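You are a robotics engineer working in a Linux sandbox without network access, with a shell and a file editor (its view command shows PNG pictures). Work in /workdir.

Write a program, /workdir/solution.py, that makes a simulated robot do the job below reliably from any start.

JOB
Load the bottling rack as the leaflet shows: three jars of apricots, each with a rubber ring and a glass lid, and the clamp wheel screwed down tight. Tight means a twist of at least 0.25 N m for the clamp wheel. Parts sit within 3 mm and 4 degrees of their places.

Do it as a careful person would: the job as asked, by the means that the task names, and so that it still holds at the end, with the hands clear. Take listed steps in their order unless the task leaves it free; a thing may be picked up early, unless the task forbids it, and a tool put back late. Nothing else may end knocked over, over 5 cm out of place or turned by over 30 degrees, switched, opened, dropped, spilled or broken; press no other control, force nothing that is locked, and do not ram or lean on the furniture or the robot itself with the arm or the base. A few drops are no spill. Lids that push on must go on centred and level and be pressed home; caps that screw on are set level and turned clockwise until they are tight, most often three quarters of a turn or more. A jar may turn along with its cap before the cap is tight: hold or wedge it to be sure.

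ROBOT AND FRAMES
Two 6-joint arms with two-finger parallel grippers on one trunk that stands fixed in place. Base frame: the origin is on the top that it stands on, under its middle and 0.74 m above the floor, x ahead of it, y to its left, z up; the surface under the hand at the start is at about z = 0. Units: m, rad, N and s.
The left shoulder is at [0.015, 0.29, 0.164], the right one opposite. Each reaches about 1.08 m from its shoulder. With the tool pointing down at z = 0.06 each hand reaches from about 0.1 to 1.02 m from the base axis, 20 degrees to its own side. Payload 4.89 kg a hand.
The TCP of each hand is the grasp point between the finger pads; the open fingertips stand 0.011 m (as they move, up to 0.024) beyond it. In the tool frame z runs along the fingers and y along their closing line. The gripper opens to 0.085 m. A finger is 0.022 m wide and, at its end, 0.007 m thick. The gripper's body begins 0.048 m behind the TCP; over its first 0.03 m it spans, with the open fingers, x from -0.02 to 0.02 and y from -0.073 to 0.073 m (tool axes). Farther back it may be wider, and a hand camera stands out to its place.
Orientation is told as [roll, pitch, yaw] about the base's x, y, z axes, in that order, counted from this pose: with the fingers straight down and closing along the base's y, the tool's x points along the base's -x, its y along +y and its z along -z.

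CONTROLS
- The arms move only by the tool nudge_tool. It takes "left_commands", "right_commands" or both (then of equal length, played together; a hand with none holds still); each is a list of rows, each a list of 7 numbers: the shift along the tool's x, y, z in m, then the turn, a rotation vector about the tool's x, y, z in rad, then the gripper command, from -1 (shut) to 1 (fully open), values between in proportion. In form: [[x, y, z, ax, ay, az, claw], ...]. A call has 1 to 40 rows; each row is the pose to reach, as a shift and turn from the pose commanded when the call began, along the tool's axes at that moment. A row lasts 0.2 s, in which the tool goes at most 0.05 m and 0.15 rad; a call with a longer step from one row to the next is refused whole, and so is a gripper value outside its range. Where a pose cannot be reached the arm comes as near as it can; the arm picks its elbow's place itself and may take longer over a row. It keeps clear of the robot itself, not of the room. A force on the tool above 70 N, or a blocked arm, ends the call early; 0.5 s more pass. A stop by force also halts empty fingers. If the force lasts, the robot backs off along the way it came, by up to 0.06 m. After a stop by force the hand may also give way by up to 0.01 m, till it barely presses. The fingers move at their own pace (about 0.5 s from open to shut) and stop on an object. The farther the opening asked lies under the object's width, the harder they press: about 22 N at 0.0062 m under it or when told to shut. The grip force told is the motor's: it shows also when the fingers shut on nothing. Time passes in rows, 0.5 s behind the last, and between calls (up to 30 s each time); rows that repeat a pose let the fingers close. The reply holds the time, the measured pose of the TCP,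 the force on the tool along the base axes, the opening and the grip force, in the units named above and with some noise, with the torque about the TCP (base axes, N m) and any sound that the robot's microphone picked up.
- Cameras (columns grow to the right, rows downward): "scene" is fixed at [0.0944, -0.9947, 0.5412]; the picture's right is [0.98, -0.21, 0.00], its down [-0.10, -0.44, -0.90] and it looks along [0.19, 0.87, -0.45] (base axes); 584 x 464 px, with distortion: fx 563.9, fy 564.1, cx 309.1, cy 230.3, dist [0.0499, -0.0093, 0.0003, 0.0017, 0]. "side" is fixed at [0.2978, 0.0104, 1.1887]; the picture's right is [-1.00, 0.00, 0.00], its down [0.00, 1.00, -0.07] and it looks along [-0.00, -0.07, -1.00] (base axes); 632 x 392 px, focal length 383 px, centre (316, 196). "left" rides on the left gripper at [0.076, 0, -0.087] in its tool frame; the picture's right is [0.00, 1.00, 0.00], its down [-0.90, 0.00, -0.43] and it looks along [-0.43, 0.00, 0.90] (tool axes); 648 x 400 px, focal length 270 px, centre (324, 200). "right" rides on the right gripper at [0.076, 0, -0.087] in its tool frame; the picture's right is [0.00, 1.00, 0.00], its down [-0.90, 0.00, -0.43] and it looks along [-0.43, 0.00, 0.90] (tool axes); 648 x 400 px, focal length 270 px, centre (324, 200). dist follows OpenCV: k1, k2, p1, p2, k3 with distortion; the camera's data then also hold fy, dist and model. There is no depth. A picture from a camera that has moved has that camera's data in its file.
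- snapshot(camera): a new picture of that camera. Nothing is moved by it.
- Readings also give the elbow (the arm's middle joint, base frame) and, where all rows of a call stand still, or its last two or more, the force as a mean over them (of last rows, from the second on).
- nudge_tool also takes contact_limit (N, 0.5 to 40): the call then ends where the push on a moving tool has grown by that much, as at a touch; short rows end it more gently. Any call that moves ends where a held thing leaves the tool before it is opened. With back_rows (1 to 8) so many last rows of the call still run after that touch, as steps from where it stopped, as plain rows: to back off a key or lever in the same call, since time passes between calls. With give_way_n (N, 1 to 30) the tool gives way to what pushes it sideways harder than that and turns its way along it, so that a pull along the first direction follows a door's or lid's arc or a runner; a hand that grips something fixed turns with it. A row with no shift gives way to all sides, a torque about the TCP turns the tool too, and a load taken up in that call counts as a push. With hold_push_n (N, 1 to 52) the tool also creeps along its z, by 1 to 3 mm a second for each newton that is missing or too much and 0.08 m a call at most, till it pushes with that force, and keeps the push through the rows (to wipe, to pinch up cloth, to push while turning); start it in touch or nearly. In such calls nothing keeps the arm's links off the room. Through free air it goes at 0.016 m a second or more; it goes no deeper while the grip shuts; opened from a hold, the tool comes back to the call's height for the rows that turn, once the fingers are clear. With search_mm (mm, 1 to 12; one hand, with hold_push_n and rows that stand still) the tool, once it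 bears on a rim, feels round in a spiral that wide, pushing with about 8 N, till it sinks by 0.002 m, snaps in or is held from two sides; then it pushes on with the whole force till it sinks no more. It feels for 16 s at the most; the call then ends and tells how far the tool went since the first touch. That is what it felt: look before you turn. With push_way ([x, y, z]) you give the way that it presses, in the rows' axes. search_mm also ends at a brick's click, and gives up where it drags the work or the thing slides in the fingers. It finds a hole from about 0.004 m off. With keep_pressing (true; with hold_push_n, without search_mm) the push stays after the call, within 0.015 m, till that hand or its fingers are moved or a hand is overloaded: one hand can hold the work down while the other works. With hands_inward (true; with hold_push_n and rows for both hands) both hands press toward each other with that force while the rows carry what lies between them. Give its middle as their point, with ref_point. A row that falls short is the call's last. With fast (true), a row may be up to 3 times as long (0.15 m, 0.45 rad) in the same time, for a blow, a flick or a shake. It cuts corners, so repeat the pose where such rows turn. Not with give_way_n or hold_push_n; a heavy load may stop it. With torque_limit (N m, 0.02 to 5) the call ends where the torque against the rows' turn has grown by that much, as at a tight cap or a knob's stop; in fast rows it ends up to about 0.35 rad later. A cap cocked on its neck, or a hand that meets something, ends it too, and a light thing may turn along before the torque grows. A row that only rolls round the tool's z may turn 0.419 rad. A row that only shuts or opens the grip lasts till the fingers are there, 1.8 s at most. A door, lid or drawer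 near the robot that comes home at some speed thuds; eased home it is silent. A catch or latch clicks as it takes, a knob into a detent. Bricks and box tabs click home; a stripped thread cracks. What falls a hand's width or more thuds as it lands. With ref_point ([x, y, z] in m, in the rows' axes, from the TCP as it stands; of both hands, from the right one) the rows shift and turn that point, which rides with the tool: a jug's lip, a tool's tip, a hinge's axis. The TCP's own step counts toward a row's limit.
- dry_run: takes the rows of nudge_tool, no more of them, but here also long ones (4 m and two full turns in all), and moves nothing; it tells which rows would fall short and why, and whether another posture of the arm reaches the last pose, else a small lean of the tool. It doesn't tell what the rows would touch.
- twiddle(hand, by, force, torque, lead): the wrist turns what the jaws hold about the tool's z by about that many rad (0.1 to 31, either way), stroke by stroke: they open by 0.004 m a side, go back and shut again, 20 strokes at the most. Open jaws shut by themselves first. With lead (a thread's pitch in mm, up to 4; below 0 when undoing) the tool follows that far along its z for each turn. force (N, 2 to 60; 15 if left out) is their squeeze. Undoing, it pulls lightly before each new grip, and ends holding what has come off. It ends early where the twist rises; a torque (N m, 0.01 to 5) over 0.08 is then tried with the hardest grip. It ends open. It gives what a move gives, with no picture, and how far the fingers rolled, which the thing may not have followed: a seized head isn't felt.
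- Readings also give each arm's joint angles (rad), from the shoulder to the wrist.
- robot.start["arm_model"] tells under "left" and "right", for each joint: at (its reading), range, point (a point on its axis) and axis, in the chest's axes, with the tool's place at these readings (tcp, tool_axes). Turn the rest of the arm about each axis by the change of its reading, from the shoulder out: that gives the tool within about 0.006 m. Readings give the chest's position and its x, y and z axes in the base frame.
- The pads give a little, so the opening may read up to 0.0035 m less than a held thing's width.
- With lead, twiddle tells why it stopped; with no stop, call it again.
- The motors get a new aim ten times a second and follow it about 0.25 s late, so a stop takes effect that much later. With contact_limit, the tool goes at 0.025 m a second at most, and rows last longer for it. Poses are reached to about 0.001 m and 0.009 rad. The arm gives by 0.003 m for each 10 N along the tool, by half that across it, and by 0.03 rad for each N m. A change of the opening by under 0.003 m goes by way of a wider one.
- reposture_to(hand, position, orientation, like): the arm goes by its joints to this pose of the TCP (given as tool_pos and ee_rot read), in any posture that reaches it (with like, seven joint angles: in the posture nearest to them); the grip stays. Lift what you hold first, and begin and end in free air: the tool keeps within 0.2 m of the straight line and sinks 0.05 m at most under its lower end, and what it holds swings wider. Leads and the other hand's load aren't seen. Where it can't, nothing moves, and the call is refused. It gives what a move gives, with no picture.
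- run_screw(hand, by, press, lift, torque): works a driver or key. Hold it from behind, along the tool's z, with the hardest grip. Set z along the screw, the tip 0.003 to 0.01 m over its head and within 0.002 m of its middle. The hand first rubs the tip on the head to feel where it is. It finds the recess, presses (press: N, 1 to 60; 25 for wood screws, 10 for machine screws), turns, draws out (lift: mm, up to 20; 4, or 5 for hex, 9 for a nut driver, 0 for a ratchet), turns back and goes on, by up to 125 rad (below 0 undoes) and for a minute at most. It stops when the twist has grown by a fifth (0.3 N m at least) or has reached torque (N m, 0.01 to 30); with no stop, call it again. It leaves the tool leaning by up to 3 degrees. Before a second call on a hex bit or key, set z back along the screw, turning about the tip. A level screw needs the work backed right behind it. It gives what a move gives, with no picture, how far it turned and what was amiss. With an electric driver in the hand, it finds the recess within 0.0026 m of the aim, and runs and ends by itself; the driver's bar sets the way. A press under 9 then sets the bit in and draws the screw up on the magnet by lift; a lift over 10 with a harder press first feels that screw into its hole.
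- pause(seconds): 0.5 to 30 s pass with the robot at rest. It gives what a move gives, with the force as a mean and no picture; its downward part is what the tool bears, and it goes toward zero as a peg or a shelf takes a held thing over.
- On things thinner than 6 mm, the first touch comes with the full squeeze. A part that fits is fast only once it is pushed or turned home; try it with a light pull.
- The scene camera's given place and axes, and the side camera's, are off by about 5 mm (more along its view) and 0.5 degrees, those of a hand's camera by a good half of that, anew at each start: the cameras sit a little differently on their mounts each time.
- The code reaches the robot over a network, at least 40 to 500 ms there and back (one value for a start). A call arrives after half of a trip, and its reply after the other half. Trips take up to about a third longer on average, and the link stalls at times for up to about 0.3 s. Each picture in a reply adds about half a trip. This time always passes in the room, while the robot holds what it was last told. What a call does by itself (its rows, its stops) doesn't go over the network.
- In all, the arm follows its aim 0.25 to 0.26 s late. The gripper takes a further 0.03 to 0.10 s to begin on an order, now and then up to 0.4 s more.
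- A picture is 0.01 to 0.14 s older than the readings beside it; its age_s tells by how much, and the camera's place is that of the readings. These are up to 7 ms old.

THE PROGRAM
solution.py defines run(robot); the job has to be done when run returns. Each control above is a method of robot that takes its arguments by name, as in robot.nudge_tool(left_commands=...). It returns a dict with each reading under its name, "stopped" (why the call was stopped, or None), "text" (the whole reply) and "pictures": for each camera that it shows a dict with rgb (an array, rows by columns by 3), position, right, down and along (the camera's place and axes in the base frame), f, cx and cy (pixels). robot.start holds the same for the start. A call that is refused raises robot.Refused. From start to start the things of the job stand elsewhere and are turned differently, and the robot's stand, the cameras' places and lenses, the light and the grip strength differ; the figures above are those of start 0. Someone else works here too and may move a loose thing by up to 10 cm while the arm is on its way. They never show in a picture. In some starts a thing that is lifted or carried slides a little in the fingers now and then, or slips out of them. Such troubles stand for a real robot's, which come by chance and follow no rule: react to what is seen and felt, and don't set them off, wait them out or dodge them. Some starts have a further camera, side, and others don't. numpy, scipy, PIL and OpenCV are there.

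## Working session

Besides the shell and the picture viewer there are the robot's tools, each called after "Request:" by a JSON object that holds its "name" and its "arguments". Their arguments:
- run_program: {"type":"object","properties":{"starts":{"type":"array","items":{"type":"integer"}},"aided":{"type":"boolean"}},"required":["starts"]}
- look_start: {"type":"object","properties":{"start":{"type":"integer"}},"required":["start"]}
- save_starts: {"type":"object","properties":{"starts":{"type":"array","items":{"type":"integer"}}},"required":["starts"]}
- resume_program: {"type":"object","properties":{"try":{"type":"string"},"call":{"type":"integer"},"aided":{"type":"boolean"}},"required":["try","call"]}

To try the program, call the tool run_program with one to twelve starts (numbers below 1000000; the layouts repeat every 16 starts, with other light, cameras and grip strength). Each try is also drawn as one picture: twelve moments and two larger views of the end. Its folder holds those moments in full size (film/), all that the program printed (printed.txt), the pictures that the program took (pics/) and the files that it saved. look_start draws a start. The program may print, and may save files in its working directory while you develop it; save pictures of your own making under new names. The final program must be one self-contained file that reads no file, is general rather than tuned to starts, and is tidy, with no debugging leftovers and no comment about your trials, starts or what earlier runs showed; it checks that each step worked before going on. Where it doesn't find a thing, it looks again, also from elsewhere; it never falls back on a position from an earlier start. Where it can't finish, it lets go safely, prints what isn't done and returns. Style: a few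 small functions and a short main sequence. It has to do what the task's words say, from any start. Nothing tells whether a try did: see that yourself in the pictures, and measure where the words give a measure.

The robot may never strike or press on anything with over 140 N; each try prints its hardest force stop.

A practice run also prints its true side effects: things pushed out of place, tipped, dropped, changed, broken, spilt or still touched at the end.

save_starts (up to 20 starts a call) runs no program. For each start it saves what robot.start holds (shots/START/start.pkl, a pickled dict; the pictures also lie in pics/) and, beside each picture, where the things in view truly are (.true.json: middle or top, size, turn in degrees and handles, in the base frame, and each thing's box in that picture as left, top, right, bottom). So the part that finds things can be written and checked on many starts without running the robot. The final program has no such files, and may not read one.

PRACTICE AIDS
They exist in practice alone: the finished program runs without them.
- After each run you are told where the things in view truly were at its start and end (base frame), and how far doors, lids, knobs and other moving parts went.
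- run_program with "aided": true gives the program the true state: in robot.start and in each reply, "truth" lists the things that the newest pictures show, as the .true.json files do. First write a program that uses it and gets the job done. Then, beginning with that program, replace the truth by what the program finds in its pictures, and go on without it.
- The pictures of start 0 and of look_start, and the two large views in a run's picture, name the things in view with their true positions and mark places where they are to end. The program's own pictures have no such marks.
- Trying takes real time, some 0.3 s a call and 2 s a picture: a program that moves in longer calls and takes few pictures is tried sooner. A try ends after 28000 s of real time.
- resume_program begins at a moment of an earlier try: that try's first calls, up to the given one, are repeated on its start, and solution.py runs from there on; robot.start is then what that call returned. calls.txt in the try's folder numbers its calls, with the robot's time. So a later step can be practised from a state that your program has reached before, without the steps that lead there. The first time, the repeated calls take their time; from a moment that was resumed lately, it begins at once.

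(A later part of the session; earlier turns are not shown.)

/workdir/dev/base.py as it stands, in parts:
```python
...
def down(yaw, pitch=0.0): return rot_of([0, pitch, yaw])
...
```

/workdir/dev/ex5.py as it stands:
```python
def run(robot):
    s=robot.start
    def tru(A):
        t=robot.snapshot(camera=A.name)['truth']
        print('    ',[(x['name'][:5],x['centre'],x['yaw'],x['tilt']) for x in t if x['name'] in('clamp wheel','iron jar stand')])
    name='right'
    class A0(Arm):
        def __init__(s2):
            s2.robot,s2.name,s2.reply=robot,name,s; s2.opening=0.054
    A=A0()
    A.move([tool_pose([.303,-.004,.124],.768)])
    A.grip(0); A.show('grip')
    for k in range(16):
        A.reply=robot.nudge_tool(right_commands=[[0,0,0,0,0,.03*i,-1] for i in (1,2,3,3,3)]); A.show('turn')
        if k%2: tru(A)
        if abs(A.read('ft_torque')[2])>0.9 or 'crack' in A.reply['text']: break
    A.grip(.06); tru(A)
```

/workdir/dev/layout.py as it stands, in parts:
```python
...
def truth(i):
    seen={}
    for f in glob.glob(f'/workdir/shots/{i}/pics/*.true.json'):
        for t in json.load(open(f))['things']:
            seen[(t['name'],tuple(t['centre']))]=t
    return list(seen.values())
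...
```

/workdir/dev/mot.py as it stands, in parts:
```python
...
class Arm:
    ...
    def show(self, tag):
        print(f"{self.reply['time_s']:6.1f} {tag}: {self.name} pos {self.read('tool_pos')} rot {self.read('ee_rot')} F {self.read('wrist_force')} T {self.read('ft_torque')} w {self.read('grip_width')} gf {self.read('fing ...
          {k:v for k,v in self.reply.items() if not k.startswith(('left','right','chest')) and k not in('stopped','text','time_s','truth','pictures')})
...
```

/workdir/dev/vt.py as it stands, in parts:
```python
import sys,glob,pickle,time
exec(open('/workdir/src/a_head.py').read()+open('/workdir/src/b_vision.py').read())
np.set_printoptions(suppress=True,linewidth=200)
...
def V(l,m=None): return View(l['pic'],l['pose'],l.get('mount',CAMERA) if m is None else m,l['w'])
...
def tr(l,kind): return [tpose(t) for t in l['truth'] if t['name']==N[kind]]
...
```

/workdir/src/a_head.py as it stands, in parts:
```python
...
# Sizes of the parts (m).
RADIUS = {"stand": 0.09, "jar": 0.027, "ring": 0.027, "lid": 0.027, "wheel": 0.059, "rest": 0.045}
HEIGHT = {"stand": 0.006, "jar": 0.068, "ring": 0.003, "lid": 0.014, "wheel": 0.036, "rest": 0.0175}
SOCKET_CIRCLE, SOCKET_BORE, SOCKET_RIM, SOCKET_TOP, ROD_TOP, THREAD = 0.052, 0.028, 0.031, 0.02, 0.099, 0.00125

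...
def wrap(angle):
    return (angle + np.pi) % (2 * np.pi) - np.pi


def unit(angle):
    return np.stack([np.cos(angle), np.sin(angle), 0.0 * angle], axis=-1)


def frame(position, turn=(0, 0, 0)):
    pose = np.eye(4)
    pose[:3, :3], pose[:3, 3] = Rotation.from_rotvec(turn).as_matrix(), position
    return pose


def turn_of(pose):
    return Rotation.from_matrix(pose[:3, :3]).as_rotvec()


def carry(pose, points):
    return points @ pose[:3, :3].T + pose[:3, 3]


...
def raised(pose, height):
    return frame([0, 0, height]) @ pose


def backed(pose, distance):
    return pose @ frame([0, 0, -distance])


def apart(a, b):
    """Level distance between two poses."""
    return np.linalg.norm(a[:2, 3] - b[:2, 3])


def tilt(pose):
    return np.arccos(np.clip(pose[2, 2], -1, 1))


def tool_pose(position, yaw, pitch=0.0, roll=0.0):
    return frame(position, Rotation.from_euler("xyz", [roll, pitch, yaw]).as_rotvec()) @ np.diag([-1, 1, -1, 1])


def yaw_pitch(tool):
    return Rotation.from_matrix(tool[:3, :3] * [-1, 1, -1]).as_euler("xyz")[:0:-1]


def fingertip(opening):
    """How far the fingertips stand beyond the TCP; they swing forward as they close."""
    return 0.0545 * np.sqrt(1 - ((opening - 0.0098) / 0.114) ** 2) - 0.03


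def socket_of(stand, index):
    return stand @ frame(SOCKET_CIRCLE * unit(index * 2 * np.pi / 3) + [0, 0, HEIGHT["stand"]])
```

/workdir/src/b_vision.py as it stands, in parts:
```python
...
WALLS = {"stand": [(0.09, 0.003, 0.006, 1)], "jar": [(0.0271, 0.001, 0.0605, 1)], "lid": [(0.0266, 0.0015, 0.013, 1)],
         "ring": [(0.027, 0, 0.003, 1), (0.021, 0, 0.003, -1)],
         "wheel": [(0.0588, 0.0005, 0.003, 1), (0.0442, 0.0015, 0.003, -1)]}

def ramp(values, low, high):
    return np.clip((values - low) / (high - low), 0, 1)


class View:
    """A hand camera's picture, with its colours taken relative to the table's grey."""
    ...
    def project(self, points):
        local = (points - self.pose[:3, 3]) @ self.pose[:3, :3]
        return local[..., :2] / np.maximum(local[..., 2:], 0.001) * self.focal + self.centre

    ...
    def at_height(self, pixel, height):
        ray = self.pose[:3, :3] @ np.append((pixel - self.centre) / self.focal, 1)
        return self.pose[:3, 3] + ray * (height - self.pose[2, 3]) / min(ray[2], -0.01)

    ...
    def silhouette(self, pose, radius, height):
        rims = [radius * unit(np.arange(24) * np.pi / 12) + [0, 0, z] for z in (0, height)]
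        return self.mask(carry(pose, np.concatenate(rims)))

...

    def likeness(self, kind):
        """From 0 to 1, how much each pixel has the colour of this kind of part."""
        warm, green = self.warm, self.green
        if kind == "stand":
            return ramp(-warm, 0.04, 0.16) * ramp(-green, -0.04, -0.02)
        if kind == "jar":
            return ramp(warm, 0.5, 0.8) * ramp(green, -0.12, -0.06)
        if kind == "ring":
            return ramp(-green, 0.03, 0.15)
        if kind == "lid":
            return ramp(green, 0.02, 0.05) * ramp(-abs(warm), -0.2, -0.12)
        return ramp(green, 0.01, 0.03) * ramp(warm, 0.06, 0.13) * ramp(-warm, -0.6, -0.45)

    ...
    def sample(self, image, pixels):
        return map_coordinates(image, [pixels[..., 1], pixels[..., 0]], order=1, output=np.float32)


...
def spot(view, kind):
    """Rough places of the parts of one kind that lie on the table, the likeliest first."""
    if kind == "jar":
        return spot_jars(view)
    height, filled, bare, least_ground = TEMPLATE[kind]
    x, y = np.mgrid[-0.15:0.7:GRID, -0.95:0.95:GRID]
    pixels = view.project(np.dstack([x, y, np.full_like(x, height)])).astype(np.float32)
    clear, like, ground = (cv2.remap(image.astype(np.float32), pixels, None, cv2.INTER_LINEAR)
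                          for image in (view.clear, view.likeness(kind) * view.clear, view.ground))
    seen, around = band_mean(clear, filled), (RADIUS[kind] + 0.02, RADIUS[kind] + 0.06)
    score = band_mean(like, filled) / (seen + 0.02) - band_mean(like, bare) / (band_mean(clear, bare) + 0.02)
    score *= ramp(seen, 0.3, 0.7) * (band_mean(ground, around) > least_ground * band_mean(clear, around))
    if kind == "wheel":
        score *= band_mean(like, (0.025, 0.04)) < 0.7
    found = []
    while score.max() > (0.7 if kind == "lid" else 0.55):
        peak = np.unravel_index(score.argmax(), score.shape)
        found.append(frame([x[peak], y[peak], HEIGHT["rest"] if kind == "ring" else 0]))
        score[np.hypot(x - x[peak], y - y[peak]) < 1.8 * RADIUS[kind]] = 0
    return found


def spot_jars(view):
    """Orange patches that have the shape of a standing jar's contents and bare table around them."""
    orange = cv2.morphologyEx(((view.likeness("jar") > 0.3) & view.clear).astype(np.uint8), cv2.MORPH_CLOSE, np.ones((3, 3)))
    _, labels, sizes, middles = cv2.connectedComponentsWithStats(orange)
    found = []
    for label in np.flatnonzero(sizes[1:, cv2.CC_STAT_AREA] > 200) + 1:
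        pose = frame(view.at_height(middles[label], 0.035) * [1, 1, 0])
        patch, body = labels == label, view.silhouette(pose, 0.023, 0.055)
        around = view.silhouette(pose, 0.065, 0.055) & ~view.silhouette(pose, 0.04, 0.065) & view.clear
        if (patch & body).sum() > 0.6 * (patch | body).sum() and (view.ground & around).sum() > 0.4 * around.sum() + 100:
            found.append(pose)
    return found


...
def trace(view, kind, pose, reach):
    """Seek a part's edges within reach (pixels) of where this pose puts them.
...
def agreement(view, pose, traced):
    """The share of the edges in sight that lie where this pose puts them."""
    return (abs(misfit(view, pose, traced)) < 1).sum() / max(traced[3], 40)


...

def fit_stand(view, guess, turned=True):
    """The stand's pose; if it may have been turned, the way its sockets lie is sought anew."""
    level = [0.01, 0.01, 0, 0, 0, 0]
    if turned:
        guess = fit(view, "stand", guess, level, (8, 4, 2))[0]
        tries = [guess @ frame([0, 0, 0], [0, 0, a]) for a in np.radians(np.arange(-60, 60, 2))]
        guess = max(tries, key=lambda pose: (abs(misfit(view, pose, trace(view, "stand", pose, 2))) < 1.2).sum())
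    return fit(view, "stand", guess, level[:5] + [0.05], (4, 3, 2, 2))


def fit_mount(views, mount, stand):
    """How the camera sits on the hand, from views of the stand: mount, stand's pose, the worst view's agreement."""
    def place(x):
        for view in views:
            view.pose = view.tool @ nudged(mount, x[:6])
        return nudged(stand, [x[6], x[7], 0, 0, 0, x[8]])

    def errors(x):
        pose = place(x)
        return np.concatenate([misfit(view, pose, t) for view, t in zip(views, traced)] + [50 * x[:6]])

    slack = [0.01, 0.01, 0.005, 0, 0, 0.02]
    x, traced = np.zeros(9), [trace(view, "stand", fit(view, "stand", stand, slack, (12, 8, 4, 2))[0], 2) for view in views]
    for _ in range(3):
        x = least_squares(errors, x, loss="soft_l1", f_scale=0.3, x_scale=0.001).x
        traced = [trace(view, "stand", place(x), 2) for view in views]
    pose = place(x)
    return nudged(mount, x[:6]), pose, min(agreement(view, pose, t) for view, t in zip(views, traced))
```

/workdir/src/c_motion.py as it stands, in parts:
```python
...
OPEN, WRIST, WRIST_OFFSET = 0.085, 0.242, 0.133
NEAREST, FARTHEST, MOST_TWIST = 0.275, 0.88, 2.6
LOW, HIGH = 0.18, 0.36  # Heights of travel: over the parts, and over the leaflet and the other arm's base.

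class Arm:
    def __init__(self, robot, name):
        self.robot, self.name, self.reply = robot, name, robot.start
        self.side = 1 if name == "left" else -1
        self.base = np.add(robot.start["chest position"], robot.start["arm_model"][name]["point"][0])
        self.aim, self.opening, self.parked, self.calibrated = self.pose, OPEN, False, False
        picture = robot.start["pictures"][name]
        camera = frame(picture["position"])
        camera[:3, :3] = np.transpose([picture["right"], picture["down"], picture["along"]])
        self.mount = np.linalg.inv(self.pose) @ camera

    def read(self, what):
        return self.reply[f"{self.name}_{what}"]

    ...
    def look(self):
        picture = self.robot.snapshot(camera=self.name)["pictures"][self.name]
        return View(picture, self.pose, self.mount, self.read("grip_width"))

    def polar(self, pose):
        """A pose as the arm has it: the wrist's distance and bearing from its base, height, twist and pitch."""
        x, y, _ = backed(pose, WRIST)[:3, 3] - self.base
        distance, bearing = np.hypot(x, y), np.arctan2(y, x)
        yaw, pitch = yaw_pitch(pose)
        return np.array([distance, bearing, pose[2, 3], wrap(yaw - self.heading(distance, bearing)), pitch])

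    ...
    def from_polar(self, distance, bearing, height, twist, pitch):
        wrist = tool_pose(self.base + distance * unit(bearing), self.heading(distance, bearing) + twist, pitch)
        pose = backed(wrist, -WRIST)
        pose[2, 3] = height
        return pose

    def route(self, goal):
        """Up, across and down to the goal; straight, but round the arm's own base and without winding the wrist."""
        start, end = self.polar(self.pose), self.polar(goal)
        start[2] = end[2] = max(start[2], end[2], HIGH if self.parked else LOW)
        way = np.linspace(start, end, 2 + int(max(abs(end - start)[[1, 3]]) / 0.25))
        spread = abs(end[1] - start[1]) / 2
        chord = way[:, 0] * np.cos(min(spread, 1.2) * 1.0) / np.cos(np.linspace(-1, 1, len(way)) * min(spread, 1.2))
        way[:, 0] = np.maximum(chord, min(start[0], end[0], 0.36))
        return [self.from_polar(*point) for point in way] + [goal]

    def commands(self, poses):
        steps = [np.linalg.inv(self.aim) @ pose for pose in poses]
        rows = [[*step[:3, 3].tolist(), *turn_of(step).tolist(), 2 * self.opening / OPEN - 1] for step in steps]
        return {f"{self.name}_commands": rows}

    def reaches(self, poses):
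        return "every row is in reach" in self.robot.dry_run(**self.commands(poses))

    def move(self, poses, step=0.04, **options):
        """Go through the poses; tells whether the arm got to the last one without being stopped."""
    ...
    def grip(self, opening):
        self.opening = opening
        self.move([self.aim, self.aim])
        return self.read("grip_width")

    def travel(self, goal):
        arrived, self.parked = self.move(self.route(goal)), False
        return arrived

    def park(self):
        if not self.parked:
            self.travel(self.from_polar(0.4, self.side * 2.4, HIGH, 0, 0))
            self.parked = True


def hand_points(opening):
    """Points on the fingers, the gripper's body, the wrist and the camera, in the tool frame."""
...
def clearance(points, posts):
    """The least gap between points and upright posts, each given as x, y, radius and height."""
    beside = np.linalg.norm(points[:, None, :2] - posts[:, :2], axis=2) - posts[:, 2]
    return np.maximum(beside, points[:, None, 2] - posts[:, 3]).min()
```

```bash
cd /workdir && python - <<'EOF'
s=open('src/a_head.py').read()
s=s.replace('''def socket_of(stand, index):
    return stand @ frame(SOCKET_CIRCLE * unit(index * 2 * np.pi / 3) + [0, 0, HEIGHT["stand"]])
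''','''def socket_of(stand, index):
    return turned(stand, index * 2 * np.pi / 3) @ frame([SOCKET_CIRCLE, 0, 0])
''')
s=s.replace('''def apart(''','''def turned(pose, angle):
    return pose @ frame([0, 0, 0], [0, 0, angle])


def moved_to(pose, other):
    """The pose shifted level to where the other one is."""
    return frame((other - pose)[:3, 3] * [1, 1, 0]) @ pose


def apart(''')
s=s.replace(', "rest": 0.045}','}').replace(', "rest": 0.0175}','}').replace("ROD_TOP, THREAD = 0.052, 0.028, 0.031, 0.02, 0.099, 0.00125","RAIL_TOP = 0.052, 0.028, 0.031, 0.02, 0.0175\nROD_TOP, THREAD = 0.099, 0.00125")
open('src/a_head.py','w').write(s)
s=open('src/b_vision.py').read()
s=s.replace('''        found.append(frame([x[peak], y[peak], HEIGHT["rest"] if kind == "ring" else 0]))
''','''        found.append(ring_at(view, [x[peak], y[peak], height]) if kind == "ring" else frame([x[peak], y[peak], 0]))
''')
s=s.replace('''def spot_jars(''','''def ring_at(view, middle):
    """A ring's pose: on the rail, with x along it, where there is wood around it, and else on the table."""
    angles = np.arange(72) * np.pi / 36
    wood = (view.warm > 0.25) & (view.likeness("jar") < 0.9) & view.clear
    radii = np.linspace(0.038, 0.075, 6)[:, None, None]
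    seen = view.sample(wood.astype(np.float32), view.project(middle + radii * unit(angles) - [0, 0, 0.01])).mean(axis=0)
    inside = view.sample(wood.astype(np.float32), view.project(middle + 0.01 * unit(angles))).mean()
    if inside < 0.3:
        return frame(view.at_height(view.project(np.array(middle)), HEIGHT["ring"] / 2) * [1, 1, 0])
    return frame([*middle[:2], RAIL_TOP], [0, 0, np.angle(seen @ np.exp(2j * angles)) / 2])


def spot_jars(''')
s=s.replace("def fit_stand(view, guess, turned=True):","def fit_stand(view, guess):")
a=s.index('    """The stand\'s pose; if it may'); b=s.index('def fit_mount')
s=s[:a]+'''    """The empty stand's pose, with the way its sockets lie sought anew."""
    guess = fit(view, "stand", guess, LEVEL, (8, 4, 2))[0]
    tries = [turned(guess, angle) for angle in np.radians(np.arange(-60, 60, 2))]
    guess = max(tries, key=lambda pose: agreement(view, pose, trace(view, "stand", pose, 2)))
    return fit(view, "stand", guess, TURNING, (4, 3, 2, 2))[0]


'''+s[b:]
s=s.replace('''

def ramp(''','''
# How far a fit may move a part: along its x, y and z, and about them.
LEVEL, TURNING = [0.005, 0.005, 0, 0, 0, 0], [0.005, 0.005, 0, 0, 0, 0.03]


def ramp(''',1).replace("\n\n# How far a fit","\n# How far a fit")
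open('src/b_vision.py','w').write(s)
s=open('src/c_motion.py').read()
s=s.replace("LOW, HIGH = 0.18, 0.36","LOW, HIGH = 0.17, 0.36")
s=s.replace('''        spread = abs(end[1] - start[1]) / 2
        chord = way[:, 0] * np.cos(min(spread, 1.2) * 1.0) / np.cos(np.linspace(-1, 1, len(way)) * min(spread, 1.2))
''','''        spread = min(abs(end[1] - start[1]) / 2, 1.2)
        chord = way[:, 0] * np.cos(spread) / np.cos(np.linspace(-spread, spread, len(way)))
''')
s=s.replace('''    def route(self''','''    def within_reach(self, pose):
        distance, *others = self.polar(pose)
        return self.from_polar(np.clip(distance, NEAREST + 0.01, FARTHEST), *others)

    def route(self''')
s=s.replace("self.aim, self.opening, self.parked, self.calibrated = self.pose, OPEN, False, False","self.aim, self.opening, self.parked = self.pose, OPEN, False")
s=s.replace('''            self.travel(self.from_polar(0.4, self.side * 2.4, HIGH, 0, 0))
''','''            self.travel(self.from_polar(0.4, self.side * 2.4, HIGH, 0, 0))
''')
open('src/c_motion.py','w').write(s)
EOF
cat > src/d_job.py <<'EOF'


# ---------------------------------------------------------------- what is where

COUNT = {"jar": 3, "ring": 3, "lid": 3, "wheel": 1}
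SEAT = {"jar": 0.006, "ring": 0.066, "lid": 0.069, "wheel": 0.0877}  # Height of a part's foot once it is set down.
# Hand poses to look from, as x, y, yaw and pitch for the left arm; the right arm mirrors them.
LOOKOUTS = [(0.45, 0.1, 0, 0.25), (0.26, 0.08, 0, 0.3), (0.48, 0.45, 0, 0.2), (0.34, 0.45, 0, 0.55), (0.17, 0.7, 1.2, 0.55)]


class Stuck(Exception):
    """The job can't be carried on."""


class Scene:
    """The arms, the stand, the loose parts, the places on the ring rest and how high each socket is filled."""

    def __init__(self, robot):
        self.arms = [Arm(robot, "left"), Arm(robot, "right")]
        self.stand, self.loose, self.rail, self.filled = None, [], [], [SOCKET_TOP] * 3

    def parts(self, kind):
        return [pose for other, pose in self.loose if other == kind]

    def forget(self, pose):
        self.loose = [(kind, other) for kind, other in self.loose if apart(pose, other) > 0.035]

    def make_room(self, arm):
        for other in self.arms:
            if other is not arm:
                other.park()

    def note_stand(self, view):
        for pose in spot(view, "stand")[:1]:
            if self.stand is None:
                self.stand = pose
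            elif apart(pose, self.stand) > 0.01:
                self.stand = moved_to(self.stand, pose)

    def note(self, view):
        """Bring what is known up to date with a picture taken by an empty hand."""
        self.note_stand(view)
        self.loose = [(kind, pose) for kind, pose in self.loose if not view.shows_table(pose)]
        for kind in COUNT:
            for pose in spot(view, kind):
                if self.stand is None or apart(pose, self.stand) > 0.1:
                    self.forget(pose)
                    self.loose.append((kind, pose))
                    if pose[2, 3] > 0:
                        self.rail = [other for other in self.rail if apart(pose, other) > 0.04] + [pose]

    def seat(self, kind, index):
        return raised(self.stand if kind == "wheel" else socket_of(self.stand, index), SEAT[kind])

    def posts(self, place):
        """Upright posts that stand for everything but the part at this place."""
        things = [(pose, RADIUS[kind], pose[2, 3] + HEIGHT[kind]) for kind, pose in self.loose]
        things += [(socket_of(self.stand, k), RADIUS["jar"], top) for k, top in enumerate(self.filled)]
        things += [(self.stand, 0.005, ROD_TOP)]
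        things = [thing for thing in things if apart(thing[0], place) > 0.025]
        things += [(self.stand, RADIUS["stand"], HEIGHT["stand"]), (np.eye(4), 0.07, 1)]
        things += [(pose, 0.045, 0.007) for pose in self.rail]
        things += [(pose @ frame([x, 0, 0]), 0.009, RAIL_TOP) for pose in self.rail for x in (-0.04, -0.025, 0.025, 0.04)]
        things += [(frame(arm.base), radius, top) for arm in self.arms for radius, top in ((0.075, 0.1), (0.06, 0.24))]
        return np.array([[*pose[:2, 3], radius, top] for pose, radius, top in things])


def survey(scene, satisfied):
    """Look over the table from one place after another, until what is wanted has been seen."""
    for lookouts in (LOOKOUTS[:2], LOOKOUTS[2:]):
        for arm in sorted(scene.arms, key=lambda arm: arm.parked):
            for x, y, yaw, pitch in lookouts:
                if satisfied():
                    return True
                scene.make_room(arm)
                goal = tool_pose([x, arm.side * y, 0.34], arm.side * yaw, pitch)
                if arm.reaches(arm.route(goal)):
                    arm.travel(goal)
                    scene.note(arm.look())
    return satisfied()


def calibrate(scene, arm):
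    """Learn how this arm's camera sits, and just where the stand is, by viewing the stand from four sides."""
    for _ in range(4):
        scene.make_room(arm)
        heading, views = arm.heading(*arm.polar(tool_pose(scene.stand[:3, 3], 0))[:2]), []
        for twist, height, pitch in ((0, 0.24, 0.44), (-1.5, 0.14, 0), (0, 0.15, -0.3), (1.5, 0.14, 0)):
            position = scene.stand[:3, 3] + (0.02 + 0.2 * pitch) * unit(heading + twist) + [0, 0, height]
            goal = arm.within_reach(tool_pose(position, heading + twist, pitch))
            if arm.reaches(arm.route(goal)):
                arm.travel(goal)
                views.append(arm.look())
                scene.note(views[-1])
        if len(views) >= 3:
            mount, stand, agreed = fit_mount(views, arm.mount, fit_stand(views[-1], scene.stand))
            if agreed > 0.5:
                arm.mount, scene.stand = mount, stand
                return
    raise Stuck(f"the {arm.name} camera gives no clear view of the stand")


# ---------------------------------------------------------------- planning

WIDTH = {"jar": 0.054, "ring": 0.054, "lid": 0.054, "wheel": 0.036}
TIPS = {"jar": 0.026, "ring": -0.0015, "lid": 0.003, "wheel": 0.018}  # Height of the fingertips over the part's foot.
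SPARE, OVERHEAD = 0.016, 0.115  # Extra opening around a part, and a height that clears everything on the table.


def grasp_of(kind, part, pitch):
    """The tool's pose in the frame of a part that it holds, leaning about the line between the fingers."""
    sag = 0.011 * np.sin(pitch)
    return backed(tool_pose([0, 0, max(TIPS[kind], 0.0005 + sag - part[2, 3], sag * (kind == "lid"))], 0, pitch), fingertip(WIDTH[kind]))


def options(scene, arm, kind, place, grasp):
    """The tool poses, as (cost, pose), in which this arm has room to hold a part at this place."""
    posts, found = scene.posts(place), []
    points = np.concatenate([hand_points(WIDTH[kind]), hand_points(WIDTH[kind] + SPARE)])
    for yaw in np.arange(24) * np.pi / 12:
        tool = turned(place, yaw) @ grasp
        distance, _, _, twist, _ = arm.polar(tool)
        if NEAREST < distance < FARTHEST and abs(twist) < MOST_TWIST:
            gap = clearance(carry(tool, points), posts)
            if gap > 0.003:
                found.append((0.15 * abs(twist) + 40 * max(0, 0.02 - gap) + 0.5 * distance + 0.2 * arm.parked, tool))
    return found


def first_in_reach(scene, choices):
    """Of (cost, arm, tool pose, ...) the cheapest that its arm can really get to, without the cost."""
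    for _, arm, tool, *more in sorted(choices, key=lambda choice: choice[0])[:16]:
        scene.make_room(arm)
        if arm.reaches(arm.route(tool)):
            return arm, tool, *more
    return None


def plan_pick(scene, kind, index):
    """Arm, tool pose and grasp for a loose part that the same arm can then set down; upright where possible."""
    for pitch in (0, 0.2, 0.35, 0.5, 0.65, 0.8):
        choices = []
        for arm, part in product(scene.arms, scene.parts(kind)):
            grasp = grasp_of(kind, part, pitch)
            onward = min((cost for cost, _ in options(scene, arm, kind, scene.seat(kind, index), grasp)), default=None)
            if onward is not None:
                choices += [(cost + onward, arm, tool, grasp) for cost, tool in options(scene, arm, kind, part, grasp)]
        plan = first_in_reach(scene, choices)
        if plan:
            return plan
    return None


# ---------------------------------------------------------------- handling

def holds(arm, kind):
    return arm.opening == 0 and abs(arm.read("grip_width") - WIDTH[kind]) < 0.005


def lifted(tool, height):
    """The tool pose raised so that its TCP is at this height."""
    return raised(tool, max(0, height - tool[2, 3]))


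def pick(scene, kind, index):
    """Grip a loose part and lift it. Gives the arm and its grasp, or None where the part wasn't as expected."""
    plan = plan_pick(scene, kind, index)
    if not plan:
        scene.loose = [(other, pose) for other, pose in scene.loose if other != kind]
        survey(scene, lambda: plan_pick(scene, kind, index))
        return None
    arm, tool, grasp = plan
    expected, arm.opening = tool @ np.linalg.inv(grasp), OPEN
    arm.travel(lifted(tool, OVERHEAD + 0.012))
    view = arm.look()
    scene.forget(expected)
    scene.note(view)
    guess = min(scene.parts(kind) + [frame([9, 9, 0])], key=lambda pose: apart(pose, expected))
    part, agreed = fit(view, kind, moved_to(expected, guess) if apart(guess, expected) < 0.025 else expected, LEVEL)
    tool = part @ grasp
    if agreed < 0.35 or clearance(carry(tool, hand_points(WIDTH[kind] + SPARE)), scene.posts(part)) < 0.001:
        return None
    arm.opening = WIDTH[kind] + SPARE
    arm.move([lifted(tool, OVERHEAD + 0.012)])
    if arm.move([raised(tool, 0.01), tool], step=0.005, contact_limit=4):
        again, agreed = fit(arm.look(), kind, part, LEVEL)
        if agreed > 0.3 and apart(again, part) < 0.003:
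            arm.grip(0)
    if not holds(arm, kind):
        let_go(arm, kind)
        return None
    scene.forget(part)
    held = np.linalg.inv(arm.pose) @ part
    held[1, 3] = 0
    arm.move([raised(tool, 0.03)], step=0.01)
    return arm, np.linalg.inv(held), tool


def let_go(arm, kind):
    arm.grip(WIDTH[kind] + SPARE)
    arm.move([raised(arm.aim, 0.02), lifted(raised(arm.aim, 0.06), OVERHEAD + 0.012)], step=0.02)
    arm.grip(OPEN)


def find_seat(scene, view, kind, index):
    """Where the part has to go, measured on what it is to sit on; None where the stand isn't where it was."""
    stand, agreed = fit(view, "stand", scene.stand, TURNING if kind == "jar" else LEVEL)
    if agreed < 0.25:
        return None
    scene.stand = stand
    if kind in ("jar", "wheel"):
        return scene.seat(kind, index)
    under = "jar" if kind == "ring" else "ring"
    pose, agreed = fit(view, under, scene.seat(under, index), LEVEL)
    return moved_to(scene.seat(kind, index), pose) if agreed > 0.4 else None


def lower(arm, kind, tool):
    """Bring the held part down until it bears, feeling for the way in if it stops short. Tells whether it is home."""
    arm.move([moved_to(arm.aim, tool), raised(tool, 0.028)], step=0.02)
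    arm.move([raised(tool, 0.025)])
    arm.move([raised(tool, -0.008)], step=0.002, contact_limit=8 if kind == "jar" else 4)
    if arm.pose[2, 3] - tool[2, 3] > 0.002 and holds(arm, kind):
        arm.move([arm.aim], hold_push_n=10, search_mm=3, push_way=(-arm.aim[2, :3]).tolist())
    return holds(arm, kind) and arm.pose[2, 3] - tool[2, 3] < 0.002


def place(scene, arm, kind, index, grasp):
    """Carry the held part to its seat and set it down there. Tells whether that worked."""
    for _ in range(5):
        seat = scene.seat(kind, index)
        plan = first_in_reach(scene, [(cost + 0.2 * tool[:3, 0] @ seat[:3, 0], arm, tool)
                                      for cost, tool in options(scene, arm, kind, seat, grasp)])
        if not plan or not holds(arm, kind):
            return False
        tool = plan[1]
        yaw, pitch = yaw_pitch(tool)
        arm.travel(arm.within_reach(frame((0.045 + 0.05 * pitch) * unit(yaw) + [0, 0, OVERHEAD + 0.005 - SEAT[kind]]) @ tool))
        if not holds(arm, kind):
            return False
        view, held = arm.look(), arm.pose @ np.linalg.inv(grasp)
        held, agreed = fit(view, kind, held, IN_HAND[kind])
        if agreed > 0.4:
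            grasp = np.linalg.inv(held) @ arm.pose
        view.clear &= ~view.silhouette(held, RADIUS[kind] + 0.003, WALLS[kind][0][2])
        found = find_seat(scene, view, kind, index)
        if found is None:
            arm.move([lifted(arm.aim, 0.3)])
            scene.note_stand(arm.look())
        elif apart(found, seat) < 0.015:
            tool = frame(found[:3, 3], [0, 0, yaw]) @ grasp
            if lower(arm, kind, tool):
                return True
            arm.move([raised(arm.aim, 0.02)], step=0.005)
    return False


IN_HAND = {"jar": [0.0002, 0, 0.005, 0, 0, 0], "ring": [0.001, 0.0005, 0.001, 0.03, 0.05, 0], "lid": [0.0002, 0, 0.005, 0, 0, 0],
           "wheel": [0.001, 0.001, 0.003, 0, 0.01, 0]}


def feel_top(arm, middle):
    """Touch down with shut fingers over this place; gives the height at which they bear."""
    arm.grip(0.01)
    tool = backed(tool_pose(middle[:3, 3], *yaw_pitch(arm.aim)), fingertip(0.01))
    arm.move([raised(tool, 0.015)], step=0.02)
    arm.move([raised(tool, -0.008)], step=0.002, contact_limit=6)
    height = carry(arm.pose, hand_points(arm.read("grip_width")))[:, 2].min()
    arm.move([raised(tool, 0.04)], step=0.02)
    arm.grip(OPEN)
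    return height


def is_seated(scene, arm, kind, index):
    seat = scene.seat(kind, index)
    if kind == "lid":
        return abs(feel_top(arm, raised(seat, HEIGHT[kind])) - SEAT[kind] - HEIGHT[kind]) < 0.0015
    pose, agreed = fit(arm.look(), kind, seat, LEVEL)
    return agreed > 0.4 and apart(pose, seat) < 0.003


def put_back(arm, kind, tool):
    """Return a part that is still in the hand to where it was picked up."""
    if holds(arm, kind) and arm.travel(lifted(tool, LOW)):
        arm.move([raised(tool, -0.01)], step=0.003, contact_limit=4)
    let_go(arm, kind)


def mount(scene, kind, index):
    """Fetch one part and seat it, starting over where it was moved, missed or lost on the way."""
    for _ in range(8):
        hold = pick(scene, kind, index)
        if not hold:
            continue
        arm, grasp, origin = hold
        if place(scene, arm, kind, index, grasp):
            let_go(arm, kind)
            if not is_seated(scene, arm, kind, index):
                raise Stuck(f"the {kind} doesn't sit right")
            if kind != "wheel":
                scene.filled[index] = max(scene.filled[index], SEAT[kind] + HEIGHT[kind])
            return
        put_back(arm, kind, origin)
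        scene.note(arm.look())
    raise Stuck(f"no {kind} could be fetched and seated")


def tighten(scene):
    """Run the wheel down the rod, then turn it on in small steps until the twist is well over what is asked."""
    seat = scene.seat("wheel", 0)
    plan = first_in_reach(scene, [(cost, arm, tool) for arm in scene.arms
                                  for cost, tool in options(scene, arm, "wheel", seat, grasp_of("wheel", seat, 0))])
    if not plan:
        raise Stuck("the wheel is out of reach")
    arm, tool = plan
    arm.travel(lifted(tool, LOW))
    wheel, agreed = fit(arm.look(), "wheel", seat, LEVEL)
    tool, arm.opening = moved_to(tool, wheel), WIDTH["wheel"] + SPARE
    arm.move([lifted(tool, LOW)])
    if agreed < 0.3 or not arm.move([tool], step=0.005, contact_limit=4):
        raise Stuck("the wheel's knob can't be got at")
    for _ in range(14):
        arm.reply = arm.robot.twiddle(hand=arm.name, by=np.pi, force=20, torque=0.25, lead=THREAD * 1000)
        arm.aim, tight = arm.pose, arm.reply["stopped"]
        arm.move([raised(tool, arm.pose[2, 3] - tool[2, 3])])
        if tight:
            break
    arm.grip(0)
    twist = 0
    for _ in range(24):
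        arm.move([turned(arm.aim, 0.05), turned(arm.aim, 0.05)])
        twist = max(twist, arm.read("ft_torque")[2])
        if twist > 0.42:
            break
    let_go(arm, "wheel")
    wheel, agreed = fit(arm.look(), "wheel", raised(wheel, -0.004), [0.001, 0.001, 0.004, 0, 0, 0])
    if twist < 0.3 or wheel[2, 3] > SEAT["lid"] + HEIGHT["lid"] + 0.002:
        raise Stuck("the wheel didn't come down tight on the lids")


def run(robot):
    scene = Scene(robot)
    steps = [(kind, index) for kind, count in COUNT.items() for index in range(count)]
    try:
        for arm in scene.arms:
            arm.move([lifted(arm.aim, HIGH)])
        survey(scene, lambda: scene.stand is not None and all(len(scene.parts(kind)) >= COUNT[kind] for kind in COUNT))
        if scene.stand is None:
            raise Stuck("the stand is nowhere to be seen")
        for arm in sorted(scene.arms, key=lambda arm: arm.parked):
            calibrate(scene, arm)
        while steps:
            mount(scene, *steps[0])
            steps.pop(0)
        tighten(scene)
        print("The rack is loaded and the wheel is tight.")
    except (Stuck, robot.Refused) as reason:
        print(f"Stopped: {reason}. Not done:", *(f"{kind} {index + 1}," for kind, index in steps), "tightening the wheel.")
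    for arm in scene.arms:
        arm.move([lifted(arm.aim, HIGH)])
EOF
python - <<'EOF'
s=open('/workdir/src/b_vision.py').read()
s=s.replace('''    def likeness(self''','''    def shows_table(self, pose):
        """Whether bare table is seen at this place."""
        return self.sample(self.table.astype(np.float32), self.project(carry(pose, 0.01 * unit(np.arange(6.0))))).min() > 0.5

    def likeness(self''')
open('/workdir/src/b_vision.py','w').write(s)
EOF
cat > dev/wrap.py <<'EOF'


# ======== development wrapper
import pickle, sys, traceback
_LOG, _NOW = [], dict(t=0, truth=None, looks=0, step='')
_N={'jar':'jar of apricots','ring':'rubber ring','lid':'glass lid','wheel':'clamp wheel','stand':'iron jar stand'}
_out=open('trace.txt','w')
def _say(*a): print(f"{_NOW['t']:5.0f}",*a,file=_out,flush=True)
def _mm(a): return ' '.join(f'{x*1000:.1f}' for x in a)
def _look(self):
    s=self.robot.snapshot(camera=self.name); _NOW['truth']=s.get('truth'); _NOW['t']=s.get('time_s',_NOW['t'])
    p=s['pictures'][self.name]
    _LOG.append(dict(hand=self.name,tag=sys._getframe(1).f_code.co_name,step=_NOW['step'],pose=self.pose,w=self.read('grip_width'),mount=self.mount,truth=s.get('truth'),t=_NOW['t'],fits=[],
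        pic={k:(cv2.imencode('.png',v)[1] if k=='rgb' else v) for k,v in p.items()}))
    return View(p,self.pose,self.mount,self.read('grip_width'))
Arm.look=_look
_fit=fit
def fit(view,kind,guess,slack,*a):
    pose,q=_fit(view,kind,guess,slack,*a); who=sys._getframe(1).f_code.co_name
    if who not in('fit_stand','<listcomp>','fit_mount'):
        _LOG[-1]['fits'].append(dict(who=who,kind=kind,guess=guess,pose=pose,q=q,slack=slack))
        e=''
        T=[t for t in (_NOW['truth'] or []) if t['name']==_N[kind]]
        if T:
            c=carry(pose,np.array([0,0,.05 if kind=='stand' else HEIGHT[kind]/2])); t=min(T,key=lambda t:np.linalg.norm(t['centre']-c))
            e=f"| err {_mm(c-t['centre'])} ttilt {t['tilt']}"
        _say(f"  [{len(_LOG)-1}] {who} {kind} q {q:.2f} at {_mm(pose[:3,3])} d {_mm((np.linalg.inv(guess)@pose)[:3,3])} tilt {np.degrees(tilt(pose)):.1f} {e}")
    return pose,q
_move=Arm.move
def _m(self,poses,step=0.04,**o):
    ok=_move(self,poses,step,**o); _NOW['t']=self.reply['time_s']; who=sys._getframe(1).f_code.co_name
    snd=[l for l in self.reply['text'].split('\n') if not l.startswith(('left','right','chest','time','stopped'))]
    miss=np.linalg.norm((self.pose-poses[-1])[:3,3])
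    if not ok or snd or 'search_mm' in o or miss>.002 or (who=='lower' and o) or (who=='tighten' and self.opening==0):
        _say(f"  move {who} {self.name} at {_mm(self.pose[:3,3])} off {_mm((self.pose-poses[-1])[:3,3])} F {self.read('wrist_force')} Tz {self.read('ft_torque')[2]} w {self.read('grip_width')}",(self.reply['stopped'] or '')[:110],snd or '')
    return ok
Arm.move=_m
_reaches=Arm.reaches
def _r(self,poses):
    t=self.robot.dry_run(**self.commands(poses)); ok="every row is in reach" in t
    if not ok: _say('  dry',self.name,np.round(self.polar(poses[-1]),2),t['text'][:130].replace('\n',' '))
    return ok
Arm.reaches=_r
def _traced(name,show):
    f=globals()[name]
    def g(*a,**k):
        if name=='mount': _NOW['step']=f'{a[1]} {a[2]}'; _say('==',_NOW['step'])
        r=f(*a,**k); s=show(a,r)
        if s: _say(name,s)
        return r
    globals()[name]=g
_traced('mount',lambda a,r:'')
_traced('plan_pick',lambda a,r:r and f"{r[0].name} {np.round(r[0].polar(r[1]),2)} at {_mm(r[1][:3,3])}" or 'NONE')
_traced('pick',lambda a,r:r and f"held {_mm(np.linalg.inv(r[1])[:3,3])} w {r[0].read('grip_width')}" or 'FAILED')
_traced('lower',lambda a,r:f"{r} {_mm((a[0].pose-a[2])[:3,3])}")
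_traced('place',lambda a,r:'' if r else 'FAILED')
_traced('feel_top',lambda a,r:f'{r*1000:.1f}')
_traced('survey',lambda a,r:str([(k,(p[:3,3]*1000).round().astype(int).tolist()) for k,p in a[0].loose]))
_traced('fit_mount',lambda a,r:f"{len(a[0])} views q {r[2]:.2f} stand {_mm(r[1][:2,3])} mount {_mm((np.linalg.inv(a[1])@r[0])[:3,3])}")
_run=run
def run(robot):
    try: _run(robot)
    finally: pickle.dump(_LOG,open('log.pkl','wb'))
EOF
cat > dev/build.sh <<'EOF'
#!/bin/bash
cd /workdir; cat src/a_head.py src/b_vision.py src/c_motion.py src/d_job.py > solution.py
[ "$1" = dev ] && cat dev/wrap.py >> solution.py
python -m py_compile solution.py && wc -l solution.py; rm -rf __pycache__
EOF
chmod +x dev/build.sh; dev/build.sh dev
cat > dev/t9.py <<'EOF'
exec(open('/workdir/dev/vt.py').read()+open('/workdir/src/c_motion.py').read()+open('/workdir/src/d_job.py').read())
E=[]
for f in sorted(glob.glob('runs/005*/log.pkl')+['runs/004_start2/log.pkl']):
    for l in pickle.load(open(f,'rb')):
        if l['tag'] not in('survey','calib','pre ring'): continue
        v=V(l)
        for p in spot(v,'ring'):
            t=min(tr(l,'ring'),key=lambda q:apart(p,q)); E.append((p[2,3],wrap(2*(turn_of(p)[2]-turn_of(t)[2]+np.pi/2))/2))
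E=np.array(E); print(len(E),(E[:,0]<.01).sum(),np.percentile(abs(E[:,1]),[50,90,100]))
class R:
    def __init__(s,i): s.start=pickle.load(open(f'shots/{i}/start.pkl','rb'))
    def dry_run(s,**k): return {"every row is in reach":1}
sys.path.insert(0,'dev'); from layout import truth
Arm.park=lambda s:None
for i in range(16):
    sc=Scene(R(i)); l=dict(truth=truth(i)); sc.stand=tr(l,'stand')[0]
    sc.rail=[turned(p,np.pi/2) for p in tr(l,'ring')]
    sc.loose=[(k,p) for k in COUNT for p in (tr(l,k) if k!='ring' else sc.rail)]; o=''; t0=time.time()
    for k,n in COUNT.items():
        for j in range(n):
            r=plan_pick(sc,k,j)
            if not r: o+=' NONE'; continue
            a,t,g=r; sc.forget(t@np.linalg.inv(g)); P=a.polar(t); o+=f" {k[0]}:{a.name[0]}{P[0]:.2f}"+(f"/p{P[4]:.2f}" if P[4]>.01 else '')
            if k!='wheel': sc.filled[j]=max(sc.filled[j],SEAT[k]+HEIGHT[k])
    print(i,o,round(time.time()-t0,1))
EOF
python dev/t9.py
```

```text
893 solution.py
102 0 [0.01306635 0.08648754 0.37827202]
0  j:l0.32 j:l0.35 j:r0.35 r:r0.28 r:l0.79 r:l0.86 l:r0.37 l:r0.42 l:r0.40 w:r0.66 1.2
1  j:l0.37 j:l0.39 j:r0.78 r:l0.62 r:l0.70 r:l0.79 l:r0.35 l:l0.51 l:r0.41 w:l0.36 1.2
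2  j:l0.40 j:l0.42 j:l0.28/p0.20 r:l0.65 r:l0.73 r:l0.81 l:r0.30 l:r0.36 l:l0.86 w:r0.66 1.3
3  j:r0.83 j:l0.32/p0.20 j:l0.29/p0.65 r:r0.33 r:r0.40 r:l0.45 l:r0.42 l:r0.45 l:l0.56 w:l0.33 1.3
4  j:r0.37 j:r0.70 j:r0.79 r:r0.29 r:l0.70 r:l0.78 l:r0.29 l:l0.51 l:l0.67 w:l0.49 1.0
5  j:l0.45 j:l0.43 j:r0.73 r:r0.36 r:l0.69 r:r0.35 l:r0.32 l:l0.65 l:r0.60 w:l0.33 1.1
6  j:l0.28 j:r0.60 j:r0.70 r:l0.64 r:l0.72 r:l0.81 l:r0.32 l:r0.42 l:r0.48 w:l0.39 1.0
7  j:l0.33 j:l0.33 j:r0.68 r:r0.29 r:l0.75 r:l0.83 l:r0.44 l:l0.60 l:l0.85 w:l0.45 1.0
8  j:l0.33 j:l0.35 j:r0.53 r:r0.32 r:l0.60 r:l0.74 l:r0.46 l:l0.66 l:r0.29/p0.20 w:l0.33 1.0
9  j:l0.34 j:r0.61 j:r0.82 r:r0.29 r:l0.70 r:l0.78 l:r0.28 l:l0.72 l:r0.28/p0.20 w:l0.34 1.1
10  j:r0.61 j:r0.70 j:r0.81 r:r0.30 r:l0.73 r:l0.82 l:r0.41 l:l0.68 l:r0.45 w:l0.43 1.1
11  j:l0.33 j:l0.43 j:r0.75 r:r0.33 r:l0.63 r:l0.71 l:r0.28 l:l0.69 l:r0.46 w:l0.30 1.2
12  j:r0.53 j:r0.61 j:r0.75 r:r0.30 r:l0.73 r:l0.81 l:r0.33 l:r0.36 l:l0.60 w:l0.39 1.1
13  j:l0.42 j:r0.67 j:r0.86 r:l0.53 r:l0.61 r:l0.69 l:l0.36 l:r0.36 l:r0.36 w:l0.33 1.1
14  j:r0.66 j:r0.72 j:r0.79 r:l0.66 r:l0.73 r:l0.80 l:r0.29 l:r0.48 l:l0.48 w:l0.46 1.1
15  j:r0.58 j:l0.28 j:r0.74 r:l0.79 r:l0.87 r:r0.31/p0.20 l:r0.39 l:r0.45 l:l0.73 w:l0.40 1.1
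```

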